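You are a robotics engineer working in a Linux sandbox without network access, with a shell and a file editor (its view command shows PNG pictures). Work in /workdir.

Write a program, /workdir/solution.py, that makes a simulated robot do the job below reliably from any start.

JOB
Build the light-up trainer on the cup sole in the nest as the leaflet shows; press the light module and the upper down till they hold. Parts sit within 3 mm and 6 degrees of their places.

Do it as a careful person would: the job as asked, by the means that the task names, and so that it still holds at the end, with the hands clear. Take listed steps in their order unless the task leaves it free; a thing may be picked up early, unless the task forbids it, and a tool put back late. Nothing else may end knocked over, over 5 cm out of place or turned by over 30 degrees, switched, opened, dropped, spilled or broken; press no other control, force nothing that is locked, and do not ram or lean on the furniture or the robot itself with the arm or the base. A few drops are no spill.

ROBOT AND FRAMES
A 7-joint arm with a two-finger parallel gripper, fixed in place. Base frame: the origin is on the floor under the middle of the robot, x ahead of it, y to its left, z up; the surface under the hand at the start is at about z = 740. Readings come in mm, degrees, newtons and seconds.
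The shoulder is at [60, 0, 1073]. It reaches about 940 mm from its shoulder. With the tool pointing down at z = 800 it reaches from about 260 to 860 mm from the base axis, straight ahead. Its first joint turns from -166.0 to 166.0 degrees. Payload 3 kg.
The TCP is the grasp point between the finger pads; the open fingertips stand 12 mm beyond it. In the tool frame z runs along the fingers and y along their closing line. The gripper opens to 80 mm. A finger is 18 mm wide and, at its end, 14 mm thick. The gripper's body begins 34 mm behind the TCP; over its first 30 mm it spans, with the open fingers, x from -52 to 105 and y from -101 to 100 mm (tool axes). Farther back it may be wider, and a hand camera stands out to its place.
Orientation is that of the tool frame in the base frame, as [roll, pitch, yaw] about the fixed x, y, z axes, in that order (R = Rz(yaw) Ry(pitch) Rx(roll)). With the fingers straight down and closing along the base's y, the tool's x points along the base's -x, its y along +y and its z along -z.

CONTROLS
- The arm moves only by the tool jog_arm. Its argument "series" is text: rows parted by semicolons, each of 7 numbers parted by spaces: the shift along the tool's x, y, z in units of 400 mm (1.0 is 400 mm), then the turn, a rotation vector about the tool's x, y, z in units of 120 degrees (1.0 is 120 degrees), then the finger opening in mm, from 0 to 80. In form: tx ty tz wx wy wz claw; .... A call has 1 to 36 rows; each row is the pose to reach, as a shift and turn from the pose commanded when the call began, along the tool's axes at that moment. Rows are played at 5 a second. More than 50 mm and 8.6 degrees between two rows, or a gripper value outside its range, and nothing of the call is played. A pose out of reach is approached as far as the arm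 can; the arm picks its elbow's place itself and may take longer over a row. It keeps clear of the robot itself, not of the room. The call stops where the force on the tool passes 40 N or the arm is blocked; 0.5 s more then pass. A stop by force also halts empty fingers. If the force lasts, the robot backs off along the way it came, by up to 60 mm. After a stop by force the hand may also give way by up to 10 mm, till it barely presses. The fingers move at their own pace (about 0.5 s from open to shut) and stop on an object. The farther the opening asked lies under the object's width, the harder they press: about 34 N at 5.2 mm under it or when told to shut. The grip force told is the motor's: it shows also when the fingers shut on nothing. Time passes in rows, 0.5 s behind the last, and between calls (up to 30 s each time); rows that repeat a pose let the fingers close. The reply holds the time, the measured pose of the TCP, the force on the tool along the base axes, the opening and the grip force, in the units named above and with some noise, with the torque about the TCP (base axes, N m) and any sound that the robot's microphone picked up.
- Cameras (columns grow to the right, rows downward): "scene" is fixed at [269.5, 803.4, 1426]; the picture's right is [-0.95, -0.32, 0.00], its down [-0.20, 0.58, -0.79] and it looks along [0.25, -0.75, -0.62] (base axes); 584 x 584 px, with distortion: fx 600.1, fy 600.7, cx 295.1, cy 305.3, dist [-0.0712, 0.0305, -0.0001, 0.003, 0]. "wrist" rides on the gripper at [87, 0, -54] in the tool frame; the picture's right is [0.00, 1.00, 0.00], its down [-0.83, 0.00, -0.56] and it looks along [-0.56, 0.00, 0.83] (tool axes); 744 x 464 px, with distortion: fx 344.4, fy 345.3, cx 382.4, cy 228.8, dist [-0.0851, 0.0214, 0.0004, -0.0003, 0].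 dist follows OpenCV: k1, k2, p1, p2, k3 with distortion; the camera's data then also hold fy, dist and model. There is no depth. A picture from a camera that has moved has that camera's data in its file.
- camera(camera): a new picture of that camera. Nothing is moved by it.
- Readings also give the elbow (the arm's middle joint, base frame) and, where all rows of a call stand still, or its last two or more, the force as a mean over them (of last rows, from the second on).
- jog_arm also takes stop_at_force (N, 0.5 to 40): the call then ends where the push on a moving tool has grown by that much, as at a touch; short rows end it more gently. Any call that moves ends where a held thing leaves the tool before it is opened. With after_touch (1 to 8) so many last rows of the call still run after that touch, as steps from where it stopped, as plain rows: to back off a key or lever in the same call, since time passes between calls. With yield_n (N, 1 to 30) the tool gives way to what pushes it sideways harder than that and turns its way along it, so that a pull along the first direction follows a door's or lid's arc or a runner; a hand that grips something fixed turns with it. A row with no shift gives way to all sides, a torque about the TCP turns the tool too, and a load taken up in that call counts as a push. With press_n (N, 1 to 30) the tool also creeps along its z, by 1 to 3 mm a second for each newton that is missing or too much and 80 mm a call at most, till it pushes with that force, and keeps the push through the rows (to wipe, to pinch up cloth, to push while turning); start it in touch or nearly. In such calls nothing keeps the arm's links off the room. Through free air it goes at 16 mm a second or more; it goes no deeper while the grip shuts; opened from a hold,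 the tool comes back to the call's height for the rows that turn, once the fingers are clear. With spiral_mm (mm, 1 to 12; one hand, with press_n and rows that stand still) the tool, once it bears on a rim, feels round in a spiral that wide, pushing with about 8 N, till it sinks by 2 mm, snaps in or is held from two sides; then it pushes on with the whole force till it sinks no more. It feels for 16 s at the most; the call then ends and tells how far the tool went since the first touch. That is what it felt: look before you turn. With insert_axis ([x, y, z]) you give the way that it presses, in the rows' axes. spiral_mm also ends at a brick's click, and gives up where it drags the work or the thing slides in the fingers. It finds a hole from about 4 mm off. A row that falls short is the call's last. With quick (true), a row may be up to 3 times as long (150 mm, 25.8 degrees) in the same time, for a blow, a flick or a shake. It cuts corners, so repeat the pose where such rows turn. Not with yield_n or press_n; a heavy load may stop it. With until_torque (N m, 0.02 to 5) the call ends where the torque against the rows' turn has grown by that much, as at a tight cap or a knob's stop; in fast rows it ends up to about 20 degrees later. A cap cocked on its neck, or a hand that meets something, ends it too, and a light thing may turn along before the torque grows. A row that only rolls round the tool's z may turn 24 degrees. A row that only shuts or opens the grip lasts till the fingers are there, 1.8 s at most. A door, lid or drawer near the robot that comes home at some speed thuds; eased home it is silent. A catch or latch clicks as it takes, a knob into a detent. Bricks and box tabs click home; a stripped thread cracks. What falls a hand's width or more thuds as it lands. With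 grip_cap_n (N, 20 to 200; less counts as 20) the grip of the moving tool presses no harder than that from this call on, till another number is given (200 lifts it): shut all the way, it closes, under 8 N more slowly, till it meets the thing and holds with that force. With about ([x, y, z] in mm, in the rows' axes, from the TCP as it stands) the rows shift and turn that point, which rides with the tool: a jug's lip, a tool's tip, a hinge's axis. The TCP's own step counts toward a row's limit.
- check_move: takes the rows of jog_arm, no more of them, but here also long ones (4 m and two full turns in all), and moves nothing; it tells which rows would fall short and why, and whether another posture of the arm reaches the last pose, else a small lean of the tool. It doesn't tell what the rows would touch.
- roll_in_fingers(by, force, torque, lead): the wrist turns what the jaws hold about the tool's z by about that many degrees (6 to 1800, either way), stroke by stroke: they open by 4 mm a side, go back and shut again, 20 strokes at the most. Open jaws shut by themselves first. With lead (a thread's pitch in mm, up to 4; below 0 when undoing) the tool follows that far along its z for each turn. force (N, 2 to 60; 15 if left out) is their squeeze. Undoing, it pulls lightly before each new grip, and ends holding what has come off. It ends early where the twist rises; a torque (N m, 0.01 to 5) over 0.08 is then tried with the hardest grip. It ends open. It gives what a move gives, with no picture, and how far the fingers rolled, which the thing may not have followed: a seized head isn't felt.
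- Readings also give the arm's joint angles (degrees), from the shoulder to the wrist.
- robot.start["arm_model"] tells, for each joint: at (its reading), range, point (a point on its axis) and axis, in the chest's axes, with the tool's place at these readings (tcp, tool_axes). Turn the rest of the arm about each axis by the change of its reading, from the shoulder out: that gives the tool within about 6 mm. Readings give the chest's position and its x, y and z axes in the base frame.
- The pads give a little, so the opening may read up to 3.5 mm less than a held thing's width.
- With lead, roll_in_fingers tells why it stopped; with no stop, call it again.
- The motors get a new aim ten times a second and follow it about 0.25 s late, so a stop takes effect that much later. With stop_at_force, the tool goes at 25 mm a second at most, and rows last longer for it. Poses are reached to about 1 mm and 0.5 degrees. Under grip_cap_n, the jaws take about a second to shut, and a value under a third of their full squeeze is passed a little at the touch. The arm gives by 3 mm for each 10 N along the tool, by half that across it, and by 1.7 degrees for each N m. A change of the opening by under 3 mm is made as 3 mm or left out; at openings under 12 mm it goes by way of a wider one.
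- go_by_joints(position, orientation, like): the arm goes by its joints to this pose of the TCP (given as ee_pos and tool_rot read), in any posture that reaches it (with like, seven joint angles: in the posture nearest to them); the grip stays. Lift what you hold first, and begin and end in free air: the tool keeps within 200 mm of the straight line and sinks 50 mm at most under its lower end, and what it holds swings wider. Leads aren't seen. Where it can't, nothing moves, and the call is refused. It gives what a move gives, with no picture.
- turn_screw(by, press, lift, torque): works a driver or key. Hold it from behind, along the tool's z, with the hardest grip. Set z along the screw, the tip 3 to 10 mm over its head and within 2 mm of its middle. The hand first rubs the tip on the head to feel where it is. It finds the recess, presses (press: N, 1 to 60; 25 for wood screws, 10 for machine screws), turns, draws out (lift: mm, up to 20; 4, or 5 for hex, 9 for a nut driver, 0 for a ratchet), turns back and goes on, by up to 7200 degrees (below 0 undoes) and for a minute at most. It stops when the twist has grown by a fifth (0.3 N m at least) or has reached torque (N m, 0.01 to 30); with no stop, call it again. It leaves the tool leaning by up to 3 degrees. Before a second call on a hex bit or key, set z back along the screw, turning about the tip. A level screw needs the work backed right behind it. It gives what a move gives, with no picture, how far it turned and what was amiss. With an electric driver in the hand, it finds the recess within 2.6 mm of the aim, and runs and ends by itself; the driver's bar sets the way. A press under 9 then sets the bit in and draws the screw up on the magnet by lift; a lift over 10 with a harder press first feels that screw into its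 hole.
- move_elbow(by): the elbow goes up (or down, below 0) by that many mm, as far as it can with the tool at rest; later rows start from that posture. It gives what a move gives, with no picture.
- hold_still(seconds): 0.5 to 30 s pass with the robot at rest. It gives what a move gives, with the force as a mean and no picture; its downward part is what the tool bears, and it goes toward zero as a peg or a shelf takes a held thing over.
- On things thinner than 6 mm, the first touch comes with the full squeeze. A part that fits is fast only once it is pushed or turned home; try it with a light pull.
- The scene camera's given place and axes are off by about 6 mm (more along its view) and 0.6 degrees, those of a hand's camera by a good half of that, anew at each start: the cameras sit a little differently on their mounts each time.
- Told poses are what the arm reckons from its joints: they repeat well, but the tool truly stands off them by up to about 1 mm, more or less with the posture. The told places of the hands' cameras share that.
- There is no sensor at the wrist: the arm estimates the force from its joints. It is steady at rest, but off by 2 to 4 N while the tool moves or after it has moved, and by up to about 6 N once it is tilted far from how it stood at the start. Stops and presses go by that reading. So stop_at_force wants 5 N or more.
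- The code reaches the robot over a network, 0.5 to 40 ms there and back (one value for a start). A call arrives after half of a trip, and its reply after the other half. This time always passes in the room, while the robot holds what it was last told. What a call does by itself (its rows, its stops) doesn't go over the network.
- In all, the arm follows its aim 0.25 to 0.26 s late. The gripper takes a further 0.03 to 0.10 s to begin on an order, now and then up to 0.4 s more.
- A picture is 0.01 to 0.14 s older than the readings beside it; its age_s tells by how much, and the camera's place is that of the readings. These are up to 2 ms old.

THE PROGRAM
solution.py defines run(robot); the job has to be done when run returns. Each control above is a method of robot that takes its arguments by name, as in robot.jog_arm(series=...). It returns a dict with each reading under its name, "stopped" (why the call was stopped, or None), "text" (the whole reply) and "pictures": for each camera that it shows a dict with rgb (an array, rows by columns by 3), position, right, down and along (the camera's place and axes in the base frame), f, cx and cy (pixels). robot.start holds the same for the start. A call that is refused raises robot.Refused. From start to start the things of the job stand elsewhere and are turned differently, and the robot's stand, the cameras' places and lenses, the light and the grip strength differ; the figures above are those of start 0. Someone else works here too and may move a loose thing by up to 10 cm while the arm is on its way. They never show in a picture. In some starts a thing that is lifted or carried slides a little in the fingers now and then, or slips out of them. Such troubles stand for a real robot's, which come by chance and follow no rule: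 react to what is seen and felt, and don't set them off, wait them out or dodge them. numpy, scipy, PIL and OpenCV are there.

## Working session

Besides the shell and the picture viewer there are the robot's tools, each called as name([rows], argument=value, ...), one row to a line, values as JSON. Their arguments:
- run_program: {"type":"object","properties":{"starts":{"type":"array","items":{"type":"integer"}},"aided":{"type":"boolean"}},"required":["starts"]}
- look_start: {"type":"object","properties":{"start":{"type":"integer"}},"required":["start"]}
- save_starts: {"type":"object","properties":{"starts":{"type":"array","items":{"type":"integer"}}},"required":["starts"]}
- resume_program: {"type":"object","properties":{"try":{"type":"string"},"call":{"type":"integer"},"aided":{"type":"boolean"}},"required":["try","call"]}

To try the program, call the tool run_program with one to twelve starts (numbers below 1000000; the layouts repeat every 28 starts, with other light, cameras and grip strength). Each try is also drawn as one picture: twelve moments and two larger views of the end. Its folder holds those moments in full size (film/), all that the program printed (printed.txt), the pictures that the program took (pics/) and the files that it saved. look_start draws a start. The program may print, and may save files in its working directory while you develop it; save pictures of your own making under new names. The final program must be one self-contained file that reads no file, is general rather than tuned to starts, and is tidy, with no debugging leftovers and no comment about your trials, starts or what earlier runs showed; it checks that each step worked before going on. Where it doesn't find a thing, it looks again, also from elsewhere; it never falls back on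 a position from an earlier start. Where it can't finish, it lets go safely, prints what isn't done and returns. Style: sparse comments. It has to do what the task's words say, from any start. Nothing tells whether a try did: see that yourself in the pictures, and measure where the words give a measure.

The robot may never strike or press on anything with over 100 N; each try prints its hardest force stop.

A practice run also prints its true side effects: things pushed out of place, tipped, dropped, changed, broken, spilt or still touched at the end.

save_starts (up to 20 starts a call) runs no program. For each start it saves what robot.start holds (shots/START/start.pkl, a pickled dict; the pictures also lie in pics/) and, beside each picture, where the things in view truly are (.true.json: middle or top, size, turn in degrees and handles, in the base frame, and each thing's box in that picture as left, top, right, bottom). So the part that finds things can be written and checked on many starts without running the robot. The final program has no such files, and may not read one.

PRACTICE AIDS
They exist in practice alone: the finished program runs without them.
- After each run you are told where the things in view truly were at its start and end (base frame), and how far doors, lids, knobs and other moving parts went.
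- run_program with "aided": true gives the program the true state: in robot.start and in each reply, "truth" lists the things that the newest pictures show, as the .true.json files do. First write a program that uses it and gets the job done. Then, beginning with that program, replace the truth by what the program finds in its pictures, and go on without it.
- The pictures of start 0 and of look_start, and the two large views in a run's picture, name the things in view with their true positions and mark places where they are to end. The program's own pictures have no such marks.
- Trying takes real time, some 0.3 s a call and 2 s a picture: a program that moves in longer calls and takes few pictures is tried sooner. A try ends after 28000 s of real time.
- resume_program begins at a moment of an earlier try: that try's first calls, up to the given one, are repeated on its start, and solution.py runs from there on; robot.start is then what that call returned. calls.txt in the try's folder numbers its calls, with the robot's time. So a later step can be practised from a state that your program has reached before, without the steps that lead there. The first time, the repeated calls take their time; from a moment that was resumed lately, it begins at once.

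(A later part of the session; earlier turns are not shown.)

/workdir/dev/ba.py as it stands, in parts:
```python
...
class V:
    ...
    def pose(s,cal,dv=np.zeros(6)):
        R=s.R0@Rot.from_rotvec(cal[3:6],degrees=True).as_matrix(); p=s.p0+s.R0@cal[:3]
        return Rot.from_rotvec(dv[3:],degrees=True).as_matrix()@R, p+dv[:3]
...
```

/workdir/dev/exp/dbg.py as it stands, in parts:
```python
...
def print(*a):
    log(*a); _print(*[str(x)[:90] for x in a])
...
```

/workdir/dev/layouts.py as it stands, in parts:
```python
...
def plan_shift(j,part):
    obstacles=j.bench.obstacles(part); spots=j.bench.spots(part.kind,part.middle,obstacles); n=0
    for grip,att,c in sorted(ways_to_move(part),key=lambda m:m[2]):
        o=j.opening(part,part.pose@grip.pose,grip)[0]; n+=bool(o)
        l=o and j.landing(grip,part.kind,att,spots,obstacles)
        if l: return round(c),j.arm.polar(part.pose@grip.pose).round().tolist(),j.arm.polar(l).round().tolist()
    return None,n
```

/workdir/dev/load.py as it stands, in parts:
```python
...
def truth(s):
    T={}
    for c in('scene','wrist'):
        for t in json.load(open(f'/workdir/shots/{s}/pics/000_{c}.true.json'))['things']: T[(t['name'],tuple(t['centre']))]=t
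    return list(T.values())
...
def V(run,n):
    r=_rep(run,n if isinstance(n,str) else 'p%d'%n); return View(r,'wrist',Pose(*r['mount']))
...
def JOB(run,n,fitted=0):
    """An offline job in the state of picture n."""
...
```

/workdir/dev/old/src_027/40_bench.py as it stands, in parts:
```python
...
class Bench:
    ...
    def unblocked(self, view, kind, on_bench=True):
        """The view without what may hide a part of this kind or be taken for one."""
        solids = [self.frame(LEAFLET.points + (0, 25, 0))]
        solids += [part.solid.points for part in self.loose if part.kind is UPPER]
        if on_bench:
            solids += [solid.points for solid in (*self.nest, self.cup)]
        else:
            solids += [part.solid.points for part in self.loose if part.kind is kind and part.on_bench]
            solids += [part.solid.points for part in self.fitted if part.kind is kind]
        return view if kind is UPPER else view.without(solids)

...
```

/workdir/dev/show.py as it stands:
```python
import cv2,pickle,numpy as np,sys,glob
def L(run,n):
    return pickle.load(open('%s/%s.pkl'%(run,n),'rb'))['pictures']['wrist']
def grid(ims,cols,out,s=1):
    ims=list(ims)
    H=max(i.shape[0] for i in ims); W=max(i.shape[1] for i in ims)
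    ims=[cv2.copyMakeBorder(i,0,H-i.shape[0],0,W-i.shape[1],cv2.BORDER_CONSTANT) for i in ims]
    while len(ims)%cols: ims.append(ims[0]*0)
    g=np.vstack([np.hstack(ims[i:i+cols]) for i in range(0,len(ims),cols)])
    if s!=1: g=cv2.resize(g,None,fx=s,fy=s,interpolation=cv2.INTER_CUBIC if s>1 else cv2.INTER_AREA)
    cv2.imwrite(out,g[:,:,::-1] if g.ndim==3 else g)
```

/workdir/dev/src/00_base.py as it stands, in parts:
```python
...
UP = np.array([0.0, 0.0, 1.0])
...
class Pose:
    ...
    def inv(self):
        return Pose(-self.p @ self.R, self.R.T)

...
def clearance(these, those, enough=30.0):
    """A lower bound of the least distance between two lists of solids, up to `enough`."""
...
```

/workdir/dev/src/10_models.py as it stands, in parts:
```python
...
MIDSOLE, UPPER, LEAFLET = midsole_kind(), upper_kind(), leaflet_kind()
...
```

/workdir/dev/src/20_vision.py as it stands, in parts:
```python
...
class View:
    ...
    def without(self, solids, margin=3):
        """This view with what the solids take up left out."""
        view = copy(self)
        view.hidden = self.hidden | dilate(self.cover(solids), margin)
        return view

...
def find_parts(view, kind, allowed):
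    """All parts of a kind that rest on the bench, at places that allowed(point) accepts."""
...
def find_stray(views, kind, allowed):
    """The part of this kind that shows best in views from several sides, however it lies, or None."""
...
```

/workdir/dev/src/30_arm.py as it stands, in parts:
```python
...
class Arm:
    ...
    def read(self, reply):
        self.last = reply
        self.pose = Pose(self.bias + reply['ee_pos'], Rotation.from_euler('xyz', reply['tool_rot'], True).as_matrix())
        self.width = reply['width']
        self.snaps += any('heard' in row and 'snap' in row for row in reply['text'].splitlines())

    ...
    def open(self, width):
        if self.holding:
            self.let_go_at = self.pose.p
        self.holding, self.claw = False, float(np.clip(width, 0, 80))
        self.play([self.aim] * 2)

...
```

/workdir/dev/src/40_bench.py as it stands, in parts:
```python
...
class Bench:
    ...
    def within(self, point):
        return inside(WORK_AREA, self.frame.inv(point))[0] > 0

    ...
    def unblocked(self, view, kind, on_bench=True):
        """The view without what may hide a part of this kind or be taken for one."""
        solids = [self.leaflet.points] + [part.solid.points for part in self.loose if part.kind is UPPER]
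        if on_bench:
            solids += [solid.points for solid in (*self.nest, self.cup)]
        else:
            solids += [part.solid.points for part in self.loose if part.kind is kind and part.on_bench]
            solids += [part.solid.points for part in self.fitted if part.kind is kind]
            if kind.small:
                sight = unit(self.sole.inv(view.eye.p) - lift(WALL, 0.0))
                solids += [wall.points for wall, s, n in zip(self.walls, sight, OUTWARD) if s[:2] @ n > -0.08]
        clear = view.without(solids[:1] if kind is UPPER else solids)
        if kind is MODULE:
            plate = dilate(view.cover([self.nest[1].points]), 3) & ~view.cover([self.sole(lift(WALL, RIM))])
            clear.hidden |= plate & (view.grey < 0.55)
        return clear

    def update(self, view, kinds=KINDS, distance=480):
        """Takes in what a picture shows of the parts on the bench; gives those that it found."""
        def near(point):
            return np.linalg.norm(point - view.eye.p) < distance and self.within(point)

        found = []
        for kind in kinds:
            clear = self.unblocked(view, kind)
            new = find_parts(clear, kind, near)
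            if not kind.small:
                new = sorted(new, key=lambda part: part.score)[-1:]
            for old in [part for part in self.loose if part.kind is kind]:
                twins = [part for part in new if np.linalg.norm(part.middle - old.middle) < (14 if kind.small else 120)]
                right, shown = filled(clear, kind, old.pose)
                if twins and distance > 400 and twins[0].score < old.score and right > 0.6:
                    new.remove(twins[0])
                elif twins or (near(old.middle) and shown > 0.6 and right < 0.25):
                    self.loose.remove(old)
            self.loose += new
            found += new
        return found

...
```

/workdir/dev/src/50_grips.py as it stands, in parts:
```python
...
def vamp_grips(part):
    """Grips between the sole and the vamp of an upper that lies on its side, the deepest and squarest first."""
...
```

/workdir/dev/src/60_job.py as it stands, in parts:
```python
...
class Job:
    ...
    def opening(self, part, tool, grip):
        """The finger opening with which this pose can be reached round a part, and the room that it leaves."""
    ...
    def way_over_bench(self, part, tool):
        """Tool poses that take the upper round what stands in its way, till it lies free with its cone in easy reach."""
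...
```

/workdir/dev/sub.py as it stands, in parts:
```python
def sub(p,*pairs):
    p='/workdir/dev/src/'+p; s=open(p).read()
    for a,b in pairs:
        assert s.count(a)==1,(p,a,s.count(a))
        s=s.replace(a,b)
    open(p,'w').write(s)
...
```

View /workdir/runs/040_start12/film.png

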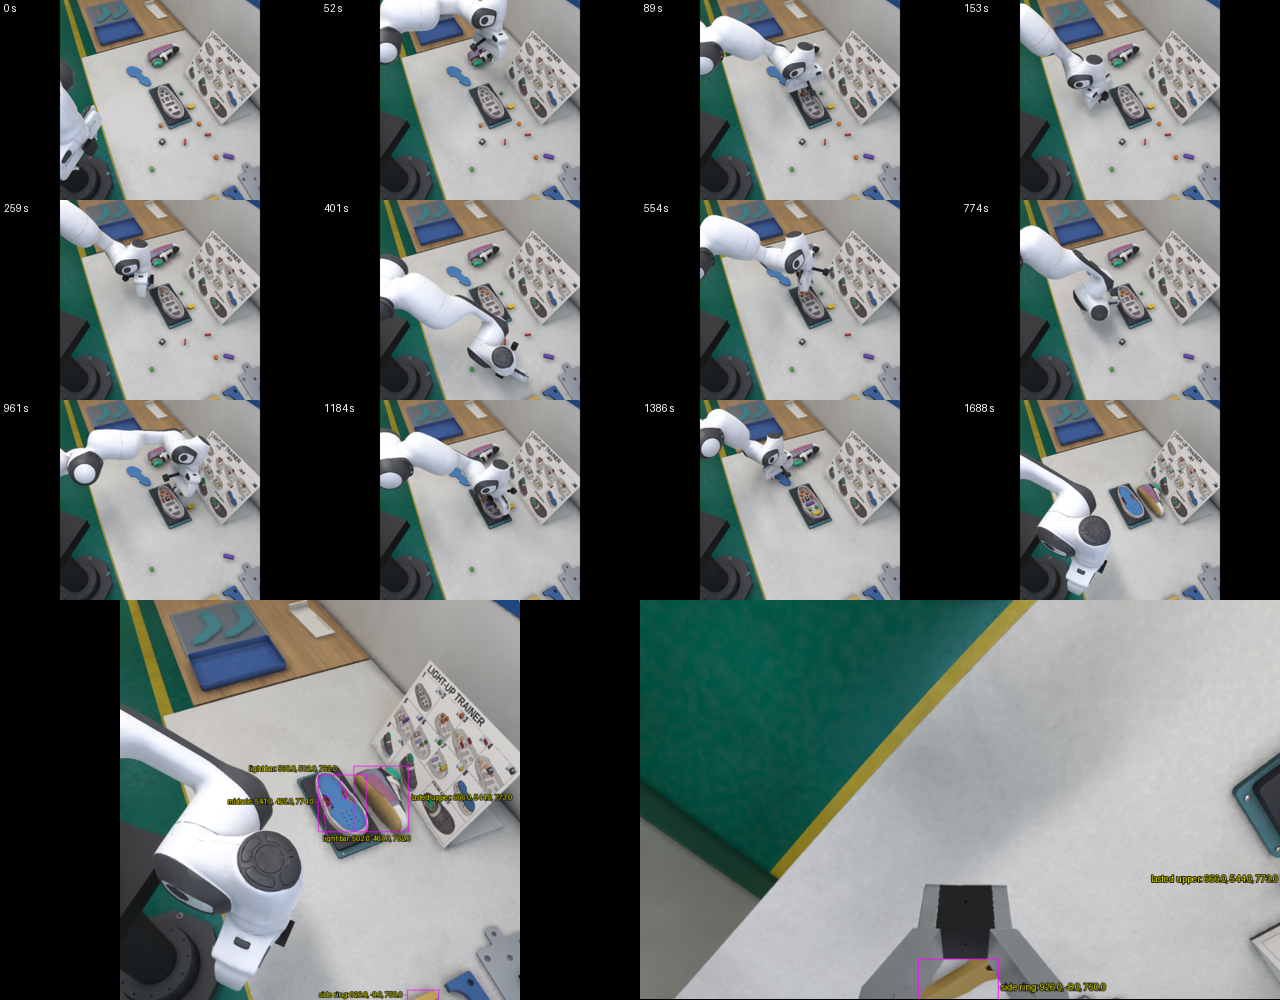

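```bash
cd /workdir; cat dev/v.py; python dev/v.py 40:12 p193,p194,p195,p200,p201,p202 3 2>&1 | tail -3
```

```text
exec(open('/workdir/dev/load.py').read())
run=sys.argv[1] if ':' in sys.argv[1] else int(sys.argv[1]); names=sys.argv[2].split(','); cols=int(sys.argv[3]) if len(sys.argv)>3 else 2
crop=eval(sys.argv[4]) if len(sys.argv)>4 else (0,744,0,464); s=float(sys.argv[5]) if len(sys.argv)>5 else 1
ims=[]
for n in names:
    r=_rep(run,n); im=list(r['pictures'].values())[0]['rgb'][crop[2]:crop[3],crop[0]:crop[1]].copy()
    im=cv2.resize(im,None,fx=s,fy=s,interpolation=cv2.INTER_CUBIC if s>1 else cv2.INTER_AREA)
    cv2.putText(im,n,(4,14),0,0.5,(255,0,0)); ims.append(im)
grid(ims,cols,'dev/a.png')
```

View /workdir/dev/a.png

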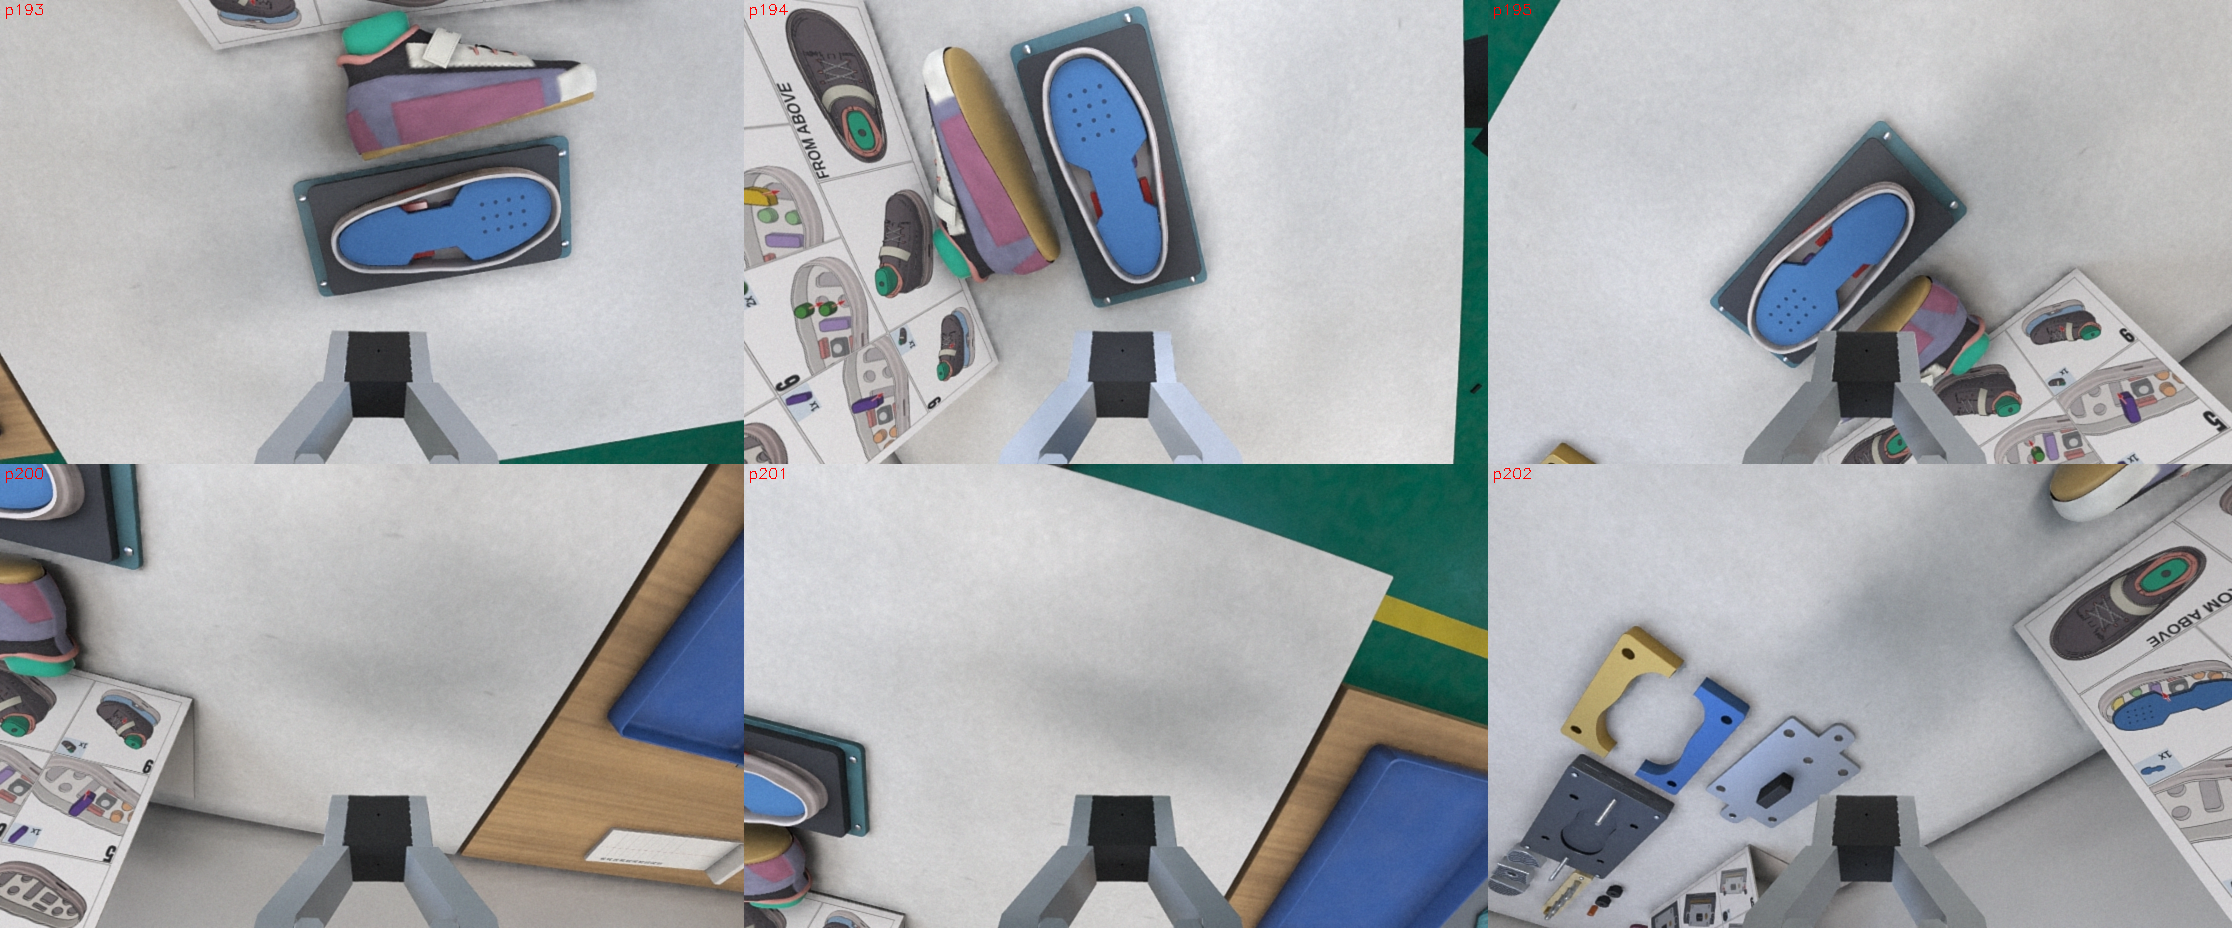

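```bash
cd /workdir; cat dev/sub.py; grep 'leaflet' runs/040_start12/log.txt; cat > dev/t43.py <<'E'
exec(open('/workdir/dev/load.py').read())
def log(*a): print(*a)
j=JOB('40:12',195)
# no mask at all: what is found in every picture with the leaflet in it?
for n in list(range(7,16))+list(range(193,204)):
    v=V('40:12',n)
    ps=find_parts(v,UPPER,j.bench.within)
    print(n,[(j.sole.inv@p.pose,round(p.score,2)) for p in ps])
vs=[V('40:12',n) for n in (193,194,195)]
p=find_stray(vs,UPPER,j.bench.may_hold); print(p and (j.sole.inv@p.pose,p.on_bench))
E
python dev/t43.py
```

```text
def sub(p,*pairs):
    p='/workdir/dev/src/'+p; s=open(p).read()
    for a,b in pairs:
        assert s.count(a)==1,(p,a,s.count(a))
        s=s.replace(a,b)
    open(p,'w').write(s)
def between(p,a,b,new):
    p='/workdir/dev/src/'+p; s=open(p).read()
    i=s.index(a); j=s.index(b,i) if b else len(s)
    open(p,'w').write(s[:i]+new+s[j:])
   33 p7 leaflet (19.3 -32.8 0.0 | 0.0 0.0 -1.0) [0.88 1.   0.85]
7 [((-403.7 146.5 20.0 | 96.0 -5.4 81.3), np.float64(0.89))]
8 []
9 []
10 []
11 []
12 [((-405.1 146.8 20.0 | 96.0 -5.4 81.7), np.float64(0.84))]
13 []
14 [((-409.8 -4.2 20.0 | -96.0 -5.4 -81.5), np.float64(0.66))]
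15 [((-404.8 147.3 20.0 | 96.0 -5.4 81.2), np.float64(1.0))]
193 [((38.0 88.1 20.0 | -96.0 -5.4 5.4), np.float64(0.99))]
194 [((37.1 88.1 20.0 | -96.0 -5.4 5.2), np.float64(0.89))]
195 []
196 []
197 []
198 [((37.7 88.3 20.0 | -96.0 -5.4 5.5), np.float64(0.95))]
199 []
200 [((-67.2 71.0 20.0 | 96.0 -5.4 -164.3), np.float64(0.63))]
201 []
202 []
203 []
strays [((628.9 500.2 780.2 | -95.9 -6.6 -39.6), np.float64(0.71)), ((628.9 500.2 780.3 | -95.9 -6.6 -39.6), np.float64(0.71)), ((628.9 500.2 780.3 | -95.9 -6.6 -39.6), np.float64(0.71)), ((665.9 695.1 677.3 | 22.9 40.0 40.0), np.float64(0.45))]
((37.7 88.3 19.8 | -95.9 -6.6 5.2), True)
```

```bash
cd /workdir; cat > dev/t44.py <<'E'
exec(open('/workdir/dev/load.py').read())
for run in ['34:0','34:4','34:7','34:9','34:10','34:11','34:13','33:5','33:6','33:14','33:16','33:19','33:20','33:21','33:23','33:24']:
    j=JOB(run,15); out=[]
    up=[t for t in truth(int(run.split(':')[1])) if t['name']=='lasted upper']
    for n in range(7,40):
        v=V(run,n)
        for p in find_parts(v,UPPER,lambda q: j.bench.within(q) and np.linalg.norm(q-v.eye.p)<480):
            d=np.linalg.norm((p.middle-up[0]['centre'])[:2]) if up else -1
            if d>130: out.append((n,round(d),round(p.score,2),j.bench.frame.inv(p.middle).round().tolist()))
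    print(run,out,flush=True)
E
time python dev/t44.py
```

```text
34:0 []
34:4 [(18, 590, np.float64(0.66), [130.0, 234.0, 36.0])]
34:7 [(15, 156, np.float64(0.66), [-406.0, -59.0, 36.0])]
34:9 []
34:10 [(17, 550, np.float64(0.61), [-256.0, -436.0, 36.0])]
34:11 []
34:13 [(26, 387, np.float64(0.63), [89.0, 221.0, 36.0])]
33:5 [(33, 340, np.float64(0.61), [4.0, 276.0, 33.0])]
33:6 []
33:14 [(35, 359, np.float64(0.64), [40.0, 179.0, 33.0])]
33:16 [(24, 494, np.float64(0.68), [139.0, 248.0, 36.0])]
33:19 []
33:20 [(22, 480, np.float64(0.68), [80.0, 238.0, 33.0])]
33:21 []
33:23 []
33:24 []
real	0m31.211s
user	0m29.218s
sys	0m1.552s
```

```bash
cd /workdir; python - <<'E'
exec(open('dev/sub.py').read())
sub('40_bench.py',
("""        solids = [self.leaflet.points] + [part.solid.points for part in self.loose if part.kind is UPPER]
""","""        if kind is UPPER:
            return view
        solids = [self.leaflet.points] + [part.solid.points for part in self.loose if part.kind is UPPER]
"""),
("view.without(solids[:1] if kind is UPPER else solids)","view.without(solids)"),
("""                new = sorted(new, key=lambda part: part.score)[-1:]
""","""                new = [part for part in new if part.score > 0.78 or clearance([part.solid], [self.leaflet]) > 0]
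                new = sorted(new, key=lambda part: part.score)[-1:]
"""))
E
cat > dev/t43.py <<'E'
exec(open('/workdir/dev/layouts.py').read())
def log(*a): print(*a)
j=JOB('40:12',195)
j.bench.update(V('40:12',193))
part=[p for p in j.bench.loose if p.kind is UPPER][0]
print(j.sole.inv@part.pose, clearance([part.solid],[j.bench.leaflet]), clearance([part.solid],j.bench.nest), clearance([part.solid],[j.bench.cup]))
t=time.time(); print(plan_shift(j,part),time.time()-t)
grips=[g for g in vamp_grips(part) if j.opening(part,part.pose@g.pose,g)[0]]; print(len(grips))
for g in grips[:24:3]:
    t=time.time(); w=j.way_over_bench(part,part.pose@g.pose+5*UP); print(g.pose,w and [j.sole.inv@q for q in w],time.time()-t)
    if w: break
E
python dev/t43.py
```

```text
(38.0 88.1 20.0 | -96.0 -5.4 5.4) -4.635488498274469 8.120453166741981 30.0
(None, 0) 0.07902312278747559
50
(69.5 -8.1 22.3 | 80.3 2.6 -165.2) [(104.2 117.6 37.3 | 176.0 -9.6 -173.5), (90.0 103.5 37.3 | 176.0 -9.6 -173.5), (61.7 103.6 37.3 | 176.0 -9.6 -173.5), (33.4 103.7 37.3 | 176.0 -9.6 -173.5), (5.1 103.7 37.3 | 176.0 -9.6 -173.5), (-23.2 103.8 37.3 | 176.0 -9.6 -173.5), (-37.3 118.0 37.3 | 176.0 -9.6 -165.5), (-51.4 132.2 37.3 | 176.0 -9.6 -157.5), (-79.7 132.3 37.3 | 176.0 -9.6 -157.5), (-107.9 132.4 37.3 | 176.0 -9.6 -157.5), (-122.1 118.3 37.3 | 176.0 -9.6 -149.5), (-122.1 118.3 37.3 | 176.0 -9.6 -141.5), (-136.3 104.2 37.3 | 176.0 -9.6 -141.5), (-150.5 90.1 37.3 | 176.0 -9.6 -141.5), (-164.7 76.0 37.3 | 176.0 -9.6 -141.5), (-178.9 61.9 37.3 | 176.0 -9.6 -141.5), (-193.0 47.8 37.3 | 176.0 -9.6 -141.5), (-207.2 33.7 37.3 | 176.0 -9.6 -141.5), (-221.4 19.6 37.3 | 176.0 -9.6 -141.5), (-235.6 5.5 37.3 | 176.0 -9.6 -141.5), (-249.8 -8.6 37.3 | 176.0 -9.6 -141.5), (-235.7 -22.8 37.3 | 176.0 -9.6 -141.5), (-249.9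 -36.9 37.3 | 176.0 -9.6 -141.5), (-249.9 -36.9 37.3 | 176.0 -9.6 -133.5)] 0.22838807106018066
```

```bash
cd /workdir; cat dev/exp/e18.py; echo ----; cat dev/exp/common.py | head -40; grep -n ' 15[56][0-9]\.' runs/040_start12/calls.txt | cut -c1-140 | tail -12
```

```text
def run(robot):
    job = Job(robot); arm = job.arm
    arm.mount = Pose((0.3, 1.3, 1.2), turn([0.2, 0.1, -0.7])); job.sole = flat(540.5, 464.3, 761.4, -44.6); job.bench = Bench(job.sole, arm.shoulder); job.kind = HEEL_POD
    for k in range(4):
        part = job.search(HEEL_POD, job.sole((-89, 0, 0)))
        if part.sits_at(job.sole @ POCKETS[0].seat): break
        top = vec(*part.middle[:2], part.solid.high[2])
        tool = job.sole @ pointing(job.sole.inv(top) + TIP + (3, 0, 0), 0)
        arm.claw = 0.0
        job.travel(tool + 25 * UP); arm.move(tool + 8 * UP, 8); arm.touch(tool - 6 * UP, 5)
        log('touched', job.sole.inv(arm.pose(TIP)))
        a = arm.aim
        ring = [a + np.r_[p * min(1, (n + 1) / 4), 0] for n, p in enumerate(np.vstack([disc(5, 12)] * 2))]
        for part_ in (ring[:6], ring[6:12], ring[12:18], ring[18:] + [a]):
            z = arm.aim.p[2] - a.p[2]
            arm.play([p + z * UP for p in part_], press_n=5)
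            log('rubbed', job.sole.inv(arm.pose(TIP)), arm.last['ft_force'])
        arm.move(arm.aim + 30 * UP, 8)
----
import pickle
np.set_printoptions(suppress=True, precision=2, linewidth=200)
def keep(arm, name, camera='wrist'):
    real = arm.robot.camera
    def spy(**k):
        r = real(**k); arm.truth = r.get('truth'); pickle.dump({**arm.last, **r}, open(name + '.pkl', 'wb')); return r
    class Proxy: camera = staticmethod(spy)
    robot, arm.robot = arm.robot, Proxy
    v = arm.look(camera); arm.robot = robot
    return v
def tr(arm, name, sole):
    return [(sole.inv(t['centre']).round(1).tolist(), int(wrap(t['yaw'] - sole.yaw)), t['tilt']) for t in arm.truth if t['name'] == name and np.linalg.norm(sole.inv(t['centre'])[:2] / (125, 55)) < 1]
def pick(arm, kind, xy, close, name, depth=4.5, sole=None):
    arm.claw = 60
    hop(arm, pointing((*xy, 820), 0))
    v = keep(arm, name)
    part = min(find_parts(v, kind, lambda p: np.linalg.norm(p[:2] - xy) < 110), key=lambda p: np.linalg.norm(p.pose.p[:2] - xy))
    if not kind.period: part.pose = flat(*part.pose.p, -90)
    G = pointing((0, 0, 7.5 - depth + 12), close)
    G = min([G, Pose(R=rz(180)) @ G], key=lambda g: abs(arm.polar(part.pose @ g)[3] - 45))
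    w = np.ptp((G.inv(kind.points))[:, 1])
    arm.claw = w + 14
    T = part.pose @ G
    hop(arm, T + 25 * UP, 820); arm.settle(T)
    arm.grip(w - 6)
    held = arm.pose.inv @ part.pose
    held.p[1] = 0
    return G, held, w
def say(arm, t=''):
    print(t, arm.last['clock'], arm.pose, 'F', arm.force, 'w', arm.width, arm.last['gripper_force'], (arm.last['stopped'] or '')[:40])
def hop(arm, pose, z=880):
    a = arm.aim + UP * max(0, z - arm.aim.p[2]); b = pose + UP * max(0, z - pose.p[2])
    r = arm.play(line(arm.aim, a) + arm.arc(a, b) + line(b, pose, 25) + [pose])
    if r: print('hop stopped', r)
def calib(arm, sole):
    views = []
    for k, (x, y, z, yaw, lean) in enumerate(((0, 0, 130, 0, 0), (-30, 40, 110, 90, 0), (30, -40, 110, 180, 0), (0, 40, 110, -90, 0), (40, 0, 130, 45, 25))):
        hop(arm, pointing(sole((x, y, z)), yaw, lean)); views.append(keep(arm, 'cal%d' % k))
    arm.mount, sole, err = calibrate(views, sole)
    print('calib', arm.mount, sole, err)
934:934 1552.0 s jog_arm
935:935 1552.0 s camera
936:936 1553.6 s jog_arm
937:937 1558.1 s jog_arm
938:938 1558.9 s move_elbow
939:939 1559.0 s camera
940:940 1560.5 s jog_arm
941:941 1561.8 s jog_arm
942:942 1562.8 s jog_arm
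943:943 1564.9 s jog_arm
944:944 1565.7 s move_elbow
945:945 1565.7 s camera
```

```bash
cd /workdir; grep -v 'strays\|track\|last look\|gripped\|hover\|calibr\|nest\|leaflet\|survey' runs/040_start15/log.txt | cut -c1-260 | awk '$1>480 && $1<1250' | head -90
```

```text
  516 p70 lower [0. 0.] [-0.19 -0.49  4.25] tip 8.79
  517 p70   pressed [ 0.09 -0.36  3.25] tip 7.79
  527 p70 felt [-27.   22.    8.4] 1.19
  536 p71 sits light bar (-0.3 -0.0 0.0 | 0.0 0.0 -0.2) 0.59 0.93 [('light', -29, 25, 0, 179, 0), ('cup s', -2, 0, 4, 0, 0)]
  540 p72 examine light bar [((598.8 269.6 740.0 | 0.0 0.0 68.4), 0.69)]
  560 p75 DROP light bar mode 2 [-39.59 -25.74  58.94]
  561 p75 Trouble: test drop
  561 p75   at (-20.9 -21.0 59.1 | 179.7 0.1 -90.1) 39.6 None [('light', -30, 24, 0, 179, 0), ('light', -30, -27, 44, 178, 1), ('cup s', -2, -1, 4, 0, 0)]
  574 p78 search light bar ((-349.4 33.2 -11.7 | 46.2 1.6 6.5), array([-348.66,   27.8 ,   -6.47]), False) [('light', -30, 24, 0, 179, 0), ('light', -77, -45, 13, 75, 90), ('cup s', -2, -1, 4, 0, 0)]
  574 p78 Trouble: the light bar could not be taken where it lay
  574 p78   at (-24.1 -24.7 123.9 | -179.9 -16.7 49.9) 0.0 None [('light', -30, 24, 0, 179, 0), ('light', -77, -45, 13, 75, 90), ('cup s', -2, -1, 4, 0, 0)]
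  592 p81 search light bar None [('light', -30, 24, 0, 179, 0), ('light', -77, -45, 13, 75, 90), ('cup s', -2, -1, 4, 0, 0)]
  637 p92 search light bar ((-80.5 -43.5 14.0 | -73.9 -85.3 -121.8), array([-73.28, -45.53,  14.21]), False) [('light', -30, 24, 0, 179, 0), ('light', -77, -45, 13, 75, 90), ('cup s', -2, -1, 4, 0, 0)]
  637 p92 shift light bar [ 51. 571. 789. -21.   0.  -0.] [ 64. 627. 768. 176.  -0.   0.] (-74.9 -51.3 27.2 | -180.0 0.0 -105.8) 16
  677 p95 examine light bar [((333.7 557.5 755.0 | -151.8 90.0 0.0), 0.62)]
  682 p96 examine light bar [((334.9 557.1 755.0 | -149.8 90.0 0.0), 0.91)]
  682 p96 shift light bar [ 65. 623. 767.  85. -44.   4.] [ 68. 610. 764. 142.  20.  26.] (-231.1 -32.9 5.0 | 180.0 -44.0 14.2) 16
  716 p99 examine light bar [((284.6 561.0 740.0 | 0.0 0.0 29.9), 0.89)]
  751 p102 lower [0. 0.] [-0.26  0.12  5.54] tip 10.16
  753 p102   pressed [-0.19  0.05  4.24] tip 8.86
  761 p102 felt [-27.  -22.    8.4] 6.56
  765 p103 sits light bar (-0.1 -1.2 0.0 | 0.0 0.0 0.4) 0.59 1.0 [('light', -30, 24, 0, 179, 0), ('light', -29, -27, 4, 179, 167), ('cup s', -3, -1, 4, 0, 0)]
  765 p103 Trouble: the light bar does not sit right
  765 p103   at (0.6 27.1 104.1 | 180.0 -26.2 -89.9) 0.0 None [('light', -30, 24, 0, 179, 0), ('light', -29, -27, 4, 179, 167), ('cup s', -3, -1, 4, 0, 0)]
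  778 p106 search light bar ((-349.5 33.1 -10.8 | -47.1 -3.2 -173.4), array([-348.6 ,   27.72,   -5.69]), False) [('light', -30, 24, 0, 179, 0), ('light', -29, -27, 4, 179, 167), ('cup s', -3, -1, 4, 0, 0)]
  778 p106 Trouble: the light bar could not be taken where it lay
  778 p106   at (-30.3 -25.5 123.0 | 179.9 -17.1 50.8) 0.0 None [('light', -30, 24, 0, 179, 0), ('light', -29, -27, 4, 179, 167), ('cup s', -3, -1, 4, 0, 0)]
  793 p109 search light bar None [('light', -30, 24, 0, 179, 0), ('light', -29, -27, 4, 179, 167), ('cup s', -3, -1, 4, 0, 0)]
  836 p120 search light bar ((-25.5 -25.9 -3.5 | -2.2 11.2 -179.7), array([-26.94, -26.17,   3.8 ]), False) [('light', -30, 24, 0, 179, 0), ('light', -29, -27, 4, 179, 167), ('cup s', -3, -1, 4, 0, 0)]
  836 p120 rub (-23.5 -22.8 26.0 | -180.0 0.0 74.3) [11.45 11.17  0.  ] 0.35
  850 p120   touched [-23.35 -22.93  14.66] [-2.2, -1.2, 1.2]
  857 p120   rubbed [-13.18 -11.15   6.76] [-1.4, 4.8, 1.9]
  859 p120 Trouble: the light bar could not be taken where it lay
  859 p120   at (-12.5 -11.7 47.0 | 179.9 0.1 74.5) 0.0 None [('light', -30, 24, 0, 179, 0), ('light', -29, -27, 4, 179, 167), ('cup s', -3, -1, 4, 0, 0)]
  871 p123 search light bar ((-22.9 -21.4 4.3 | -85.6 -7.1 8.0), array([-24.05, -14.05,   4.82]), False) [('light', -29, 24, 0, -179, 0), ('light', -26, -15, 3, -172, 90), ('cup s', -2, -1, 4, 0, 0)]
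  871 p123 shift light bar [ 45. 607. 780. -81.  15.   2.] [ 45. 478. 760.   9.  -2.  15.] (-14.2 -12.6 18.7 | -180.0 -15.0 -171.7) 3
  901 p126 examine light bar [((389.4 333.4 744.0 | 90.0 0.0 53.4), 0.83)]
  906 p127 examine light bar [((388.5 332.9 744.0 | 90.0 0.0 52.8), 0.9)]
  906 p127 shift light bar [ 46. 468. 756.  96. -38.  -4.] [ 51. 467. 762.  61.  28. -15.] (-21.1 -151.7 -5.1 | 180.0 -38.0 6.3) 16
  941 p130 examine light bar [((353.8 367.2 740.0 | 0.0 0.0 21.5), 0.88)]
  966 p133 lower [0. 0.] [-0.05  0.05  5.05] tip 9.76
  968 p133   pressed [-0.11  0.27  3.65] tip 8.36
  977 p133 felt [-27.  -22.    8.4] 4.86
  986 p134 sits light bar (0.6 -0.5 0.0 | 0.0 0.0 0.1) 0.48 0.9 [('light', -28, 25, 0, 179, 0), ('light', -28, -28, 4, -1, 153), ('cup s', 0, 0, 4, 0, 0)]
  986 p134 Trouble: the light bar does not sit right
  986 p134   at (0.6 27.4 104.5 | 180.0 -25.8 -89.9) 0.0 None [('light', -28, 25, 0, 179, 0), ('light', -28, -28, 4, -1, 153), ('cup s', 0, 0, 4, 0, 0)]
 1000 p137 search light bar ((-26.5 -23.7 -3.4 | -28.8 2.3 179.7), array([-26.83, -27.32,   3.2 ]), False) [('light', -28, 25, 0, 179, 0), ('light', -28, -28, 4, -1, 153), ('cup s', 0, 0, 4, 0, 0)]
 1000 p137 rub (-25.5 -22.7 23.9 | 180.0 0.0 74.3) [ 4.33 15.4   0.  ] 0.35
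 1012 p137   touched [-25.59 -22.41  13.56] [-1.7, -0.9, 1.0]
 1020 p137   rubbed [-22.73  -6.9   -1.14] [-5.4, 4.7, 7.7]
 1021 p137 Trouble: the light bar could not be taken where it lay
 1021 p137   at (-20.9 -7.6 39.5 | 179.8 -0.1 74.5) 0.0 None [('light', -28, 25, 0, 179, 0), ('light', -28, -28, 4, -1, 153), ('cup s', 0, 0, 4, 0, 0)]
 1034 p140 search light bar ((-27.2 -27.3 -6.7 | -9.0 1.3 -0.9), array([-27.  , -26.09,   0.66]), False) [('light', -28, 25, 0, 179, 0), ('light', -28, -26, 0, -2, 180), ('cup s', -1, 0, 4, 0, 0)]
 1043 p140 felt [-27.  -22.    8.4] 1.05
 1047 p141 sits light bar (0.6 -0.4 0.0 | 0.0 0.0 -0.5) 0.86 1.0 [('light', -28, 25, 0, 179, 0), ('light', -28, -26, 0, -2, 180), ('cup s', -1, 0, 4, 0, 0)]
 1052 p142 examine light module [((644.3 38.1 740.0 | 0.0 0.0 25.6), 0.96)]
 1074 p145 DROP light module mode 1 [-20.49  -4.18  59.96]
 1076 p145 Trouble: test drop
 1076 p145   at (-21.1 -4.0 59.7 | 179.8 -0.1 -89.7) 37.8 None [('light', -31, -1, 44, 179, 1), ('cup s', -2, 0, 4, 0, 0)]
 1091 p148 disc (487.8 438.6 775.7 | -2.4 1.3 -0.0) 0.9202898550724637
 1091 p148 search light module ((-20.6 -5.5 -0.8 | 2.7 0.8 179.3), array([-20.66,  -5.15,   6.7 ]), False) [('light', -23, -5, 6, -179, 0), ('cup s', -2, 0, 4, 0, 0)]
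 1091 p148 shift light module [ 46. 612. 777. 180.   0.  -0.] [ 64. 649. 757. 132.  -0.  -0.] (-20.7 -5.1 15.7 | 180.0 0.0 90.3) 5
 1118 p151 examine light module [((348.8 582.3 755.0 | 180.0 0.0 106.5), 0.89)]
 1122 p152 examine light module [((349.6 582.3 740.0 | 0.0 0.0 106.4), 0.82)]
 1154 p155 lower [0. 0.] [-0.12  0.32  0.85] tip 5.65
 1163 p155 felt [-29.    0.    8.4] 2.75
 1164 p155 press 12 [-28.78   1.02  10.85] 0
 1166 p155 press 22 [-28.9    1.02  10.05] 1
 1170 p156 sits light module (0.3 0.2 0.0 | 0.0 0.0 0.3) 1.0 0.79 [('light', -32, 0, 1, 179, 0), ('cup s', -1, 0, 4, 0, 0)]
 1177 p157 examine arch support [((820.9 310.6 740.0 | 0.0 0.0 6.8), 0.89)]
 1177 p157 shift arch support [ 22. 820. 756. 164.  -4. -14.] [  20.  651.  756. -104.   15.   -4.] (305.4 133.9 -5.4 | 180.0 -15.0 50.3) 16
 1222 p160 examine arch support [((671.8 225.5 740.0 | 0.0 0.0 97.0), 0.89)]
 1244 p163 DROP arch support mode 2 [13.29  6.47 58.91]
 1245 p163 Trouble: test drop
 1245 p163   at (1.2 -9.4 58.3 | 179.9 0.2 -89.9) 28.1 None [('arch ', 7, 0, 43, 0, 1), ('cup s', -1, 0, 4, 0, 0)]
```

```bash
cd /workdir; grep -B3 -A3 'STOP' runs/034_start11/log.txt | cut -c1-220; echo; for f in runs/03[34]_start*/log.txt runs/040_start1[27]/log.txt; do awk '/hover light bar/{on=1} on&&/lower|pressed/{printf "%s ", $NF} on&&/felt/{printf "felt %s | ", $NF; on=0}' $f; echo " $f"; done
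```

```text
  297 p42 hover light bar slide [ 0.   -0.   -0.23] 2.7 0.9 28.9 27.7
  309 p42 lower [0. 0.] [0.24 0.19 2.  ] tip 6.5
  311 p42   pressed [0.24 0.47 0.9 ] tip 5.4
  311 p42 STOP stopped in row 2: the force on the tool passed its limit at 40 N (the readings are from after the stop); the commanded pose is now the measured one [472.1, 431.4, 781.5] [-0.6, 0.4, 2.3] []
  318 p42 felt [-27.  -22.    8.4] -1.6
  322 p43 sits light bar (-0.4 -0.6 0.0 | 0.0 0.0 0.4) 0.76 1.0 [('light', -27, -26, 0, 179, 0), ('light', -26, 24, 0, 0, 0), ('cup s', 1, 0, 4, 0, 0)]
  326 p44 examine light module [((643.7 276.9 740.0 | 0.0 0.0 8.1), 0.77)]
--
  343 p47 track [-0.46 -0.64 -0.72] 187 0.12
  343 p47 hover light module slide [-0.   -0.    0.07] 0.4 0.47 26.8 34.5
  351 p47 lower [0. 0.] [0.02 0.05 1.92] tip 6.63
  351 p47 STOP stopped in row 2: the force on the tool passed its limit at 40 N (the readings are from after the stop); the commanded pose is now the measured one [484.4, 449.7, 781.3] [0.0, -0.1, 0.0] []
  358 p47 felt [-29.    0.    8.4] 0.23
  359 p47 press 12 [-29.41   0.7    8.53] 0
  361 p47 press 22 [-29.54   0.11   7.83] 1

8.27 7.77 felt -0.23 | 8.46 7.76 felt -0.14 |  runs/033_start14/log.txt
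8.19 6.99 felt -0.31 | 8.2 7.3 felt -0.5 |  runs/033_start16/log.txt
8.29 6.99 felt -0.71 | 8.67 7.77 felt -0.63 |  runs/033_start19/log.txt
8.4 8.1 felt -0.4 | 7.68 6.68 felt -0.52 |  runs/033_start20/log.txt
9.9 7.3 felt -0.5 | 10.36 7.26 felt -0.54 |  runs/033_start21/log.txt
8.94 7.84 felt 0.54 | 9.73 8.33 felt -0.17 |  runs/033_start23/log.txt
7.09 5.99 felt -1.02 | 7.0 5.8 felt -1.0 |  runs/033_start24/log.txt
8.43 6.93 felt -0.67 | 9.6 7.7 felt -0.6 |  runs/033_start5/log.txt
8.46 6.86 felt -0.64 | 8.14 6.94 felt -0.76 |  runs/033_start6/log.txt
8.0 7.0 felt -0.8 | 7.72 6.82 felt -0.88 |  runs/034_start0/log.txt
7.54 6.54 felt -0.86 | 9.45 9.15 9.35 7.65 felt -0.95 |  runs/034_start10/log.txt
7.18 felt -1.52 | 6.5 5.4 felt -1.6 |  runs/034_start11/log.txt
 runs/034_start12/log.txt
8.06 7.06 felt -0.14 | 8.76 7.06 felt 0.36 |  runs/034_start13/log.txt
7.95 6.35 felt -0.25 | 8.36 7.16 felt -0.24 |  runs/034_start4/log.txt
8.59 7.29 felt -0.01 | 8.3 7.3 felt -0.4 |  runs/034_start7/log.txt
8.9 7.4 felt 0.4 | 8.65 7.55 felt -0.05 |  runs/034_start9/log.txt
felt 0.54 | felt -0.29 |  runs/040_start12/log.txt
8.09 7.19 felt -0.51 | felt -0.79 |  runs/040_start17/log.txt
```

```bash
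cd /workdir; for f in runs/03[134]_start*/log.txt runs/040_start*/log.txt; do printf "%-16s z %s: " $(basename $(dirname $f)) $(grep calibrated $f | sed 's/.*) (\S* \S* \(\S*\) .*/\1/'); grep ' felt ' $f | awk '{printf "%5.1f ", $NF}'; echo; done
```

```text
031_start1       z 761.2:  -0.5  -0.4  -0.8  -0.8  -0.6   1.6  -0.8  -0.9  -0.7  -0.9  -0.7  -0.7   2.0 
031_start14      z 760.9:  -0.3 
031_start16      z 761.1: 
031_start19      z 761.1:  -0.6  -0.1  -0.6  -0.8   0.1 
031_start2       z 760.6:  -0.1   0.3  -0.4   0.7   0.6   2.1   0.6  -0.4  -0.2   0.4  -0.1   0.1   2.9 
031_start21      z 760.9:  -0.6  -1.1  -0.8  -1.1  -1.1  -0.9   1.2  -0.9  -1.1  -1.3  -1.0  -0.8 
031_start23      z 760.9:  -0.4   0.4   0.5   0.8   0.6   2.1   0.7  -0.2  -0.2   0.7 
031_start24      z : 
031_start3       z 761.1:  -0.6  -0.7   0.2  -0.2   0.2   1.9  -0.4  -0.7  -0.8   0.0  -0.8   0.5   2.7 
031_start5       z : 
031_start6       z 761.5:  -0.3  -0.7  -1.1  -0.6   4.7  -0.8   1.7  -0.6  -0.7  -0.7  -0.9  -0.9  -0.4 
031_start8       z 761.2:   0.2  -0.4   0.3  -0.3  -0.2   2.0  -0.4  -0.5   0.3  -0.2  -0.1   0.7   3.0 
033_start14      z 760.7:  -0.5   0.3  -0.5  -0.2  -0.1   2.1  -0.0  -0.3  -0.4   0.3  -0.1  -0.8   2.6 
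033_start16      z 760.9:  -0.3   0.2  -0.6  -0.3  -0.5   1.8  -0.3  -0.5  -0.5  -0.5  -1.0  -0.3   2.2 
033_start19      z 761.1:   0.1  -0.4  -0.5  -0.7  -0.6   1.8  -0.7  -0.7   0.1   0.1  -0.5   0.2   2.5 
033_start20      z 762.3:  -1.2  -0.4  -0.8  -0.4  -0.5   1.3  -0.6  -1.1  -1.2  -1.1  -0.8  -0.9   1.8 
033_start21      z 760.7:  -0.4  -1.2  -0.9  -0.5  -0.5   1.6  -0.9  -1.0  -0.8  -0.7  -0.6  -0.0   2.2 
033_start23      z 761.0:  -0.2   0.5  -0.2   0.5  -0.2   2.2  -0.1   0.4   0.4   0.4   0.7   0.7   3.0 
033_start24      z 761.9:  -1.2  -1.1  -1.3  -1.0  -1.0   1.0  -1.1  -1.1  -1.1  -1.2  -0.9  -0.9   1.5 
033_start5       z 761.2:  -0.0  -0.8   0.2  -0.7  -0.6   1.5  -0.1  -0.5  -0.4  -0.7  -0.7  -0.6   2.1 
033_start6       z 761.5:  -0.8  -0.3  -0.8  -0.6  -0.8   1.5  -0.5  -0.8  -0.9  -0.8  -1.0  -0.8   2.2 
034_start0       z 761.8:  -1.2  -1.1  -1.0  -0.8  -0.9   1.4  -0.4  -0.7  -1.2  -0.5  -1.1  -0.8   2.2 
034_start10      z 761.7:  -0.4  -1.1  -0.5  -0.9  -0.9   1.3  -1.0  -1.4  -1.2  -1.1  -1.7  -1.1   1.7 
034_start11      z 761.8:  -1.7  -1.5  -1.4  -1.5  -1.6   0.2  -1.5  -1.5  -1.4  -1.7  -1.4  -1.3   0.9 
034_start12      z 761.4: 
034_start13      z 761.0:  -0.2   0.1  -0.5  -0.1   0.4   2.2  -0.1  -0.4   0.4   0.5  -0.5   0.6   2.7 
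034_start4       z 761.5:  -0.6  -0.0  -0.3  -0.2  -0.2   1.9  -0.3  -0.3  -0.3  -0.4  -0.8  -0.6   2.7 
034_start7       z 761.2:  -0.8   0.2  -0.5  -0.0  -0.4   1.9  -0.2   0.1   0.1  -0.5  -0.4  -0.2   2.6 
034_start9       z 761.2:  -0.2   0.5   0.6   0.4  -0.1   2.3   0.6   0.4  -0.1  -0.1  -0.3   0.0   3.0 
040_start12      z 760.5:  -0.3   0.6   0.1   0.5  -0.3   2.1   0.1  -0.4  -0.6  -0.4   0.2   0.4 
040_start15      z 761.6:   1.0   1.0   1.0   1.2   6.6   4.9   1.1   2.8   0.2  -0.2   0.7   0.3   0.1   0.8   3.3 
040_start17      z 761.7:  -0.7  -0.9  -0.8  -0.5  -0.8   1.2  -0.5  -0.7  -0.8  -0.8  -0.6  -0.5   2.0 
```

```bash
cd /workdir; grep 'p78 strays\|p106 strays\|p81 strays\|p109 strays\|survey' runs/040_start15/log.txt | cut -c1-700; python dev/v.py 40:15 p76,p77,p78,p104,p105,p106 3 2>&1 | tail -3
```

```text
   60 p15 survey [('heel pod', [769.0, 386.0, 748.0], 0, 0.91), ('heel pod', [329.0, 530.0, 748.0], 0, 0.95), ('light bar', [643.0, 235.0, 748.0], 0, 0.89), ('light module', [644.0, 40.0, 748.0], 0, 0.97), ('heel pod', [886.0, 294.0, 748.0], 0, 0.9), ('arch support', [818.0, 312.0, 749.0], 90, 0.82), ('toe pad', [737.0, 265.0, 748.0], 0, 0.91), ('forefoot pod', [521.0, 544.0, 748.0], 0, 0.93), ('forefoot pod', [299.0, 437.0, 748.0], 0, 0.91), ('midsole', [145.0, 485.0, 744.0], 0, 1.0), ('light bar', [598.0, 277.0, 748.0], 0, 0.84), ('lasted upper', [322.0, 788.0, 776.0], 96, 1.0)]
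  574 p78 strays [((418.5 454.2 775.1 | -24.6 -87.8 151.5), 0.75), ((280.1 696.4 749.9 | 46.2 1.6 -37.8), 0.79)]
  592 p81 strays []
  623 p89 survey [('lasted upper', [322.0, 788.0, 776.0], 96, 1.0), ('forefoot pod', [301.0, 438.0, 748.0], 0, 0.94), ('midsole', [147.0, 486.0, 744.0], 0, 1.0), ('forefoot pod', [520.0, 542.0, 748.0], 0, 0.97), ('arch support', [820.0, 313.0, 748.0], 0, 0.87), ('toe pad', [739.0, 265.0, 748.0], 0, 0.95), ('light module', [645.0, 40.0, 748.0], 0, 0.95)]
  778 p106 strays [((471.1 428.7 759.0 | -3.2 11.3 135.8), 0.66), ((280.4 696.4 750.8 | -47.1 -3.2 142.3), 0.84)]
  793 p109 strays []
  823 p117 survey [('lasted upper', [322.0, 788.0, 776.0], 96, 1.0), ('forefoot pod', [300.0, 439.0, 748.0], 0, 0.93), ('midsole', [147.0, 486.0, 744.0], 0, 1.0), ('forefoot pod', [520.0, 543.0, 748.0], 0, 0.98), ('arch support', [820.0, 313.0, 748.0], 0, 0.88), ('toe pad', [739.0, 264.0, 748.0], 0, 0.95), ('light module', [644.0, 40.0, 748.0], 0, 0.96)]
```

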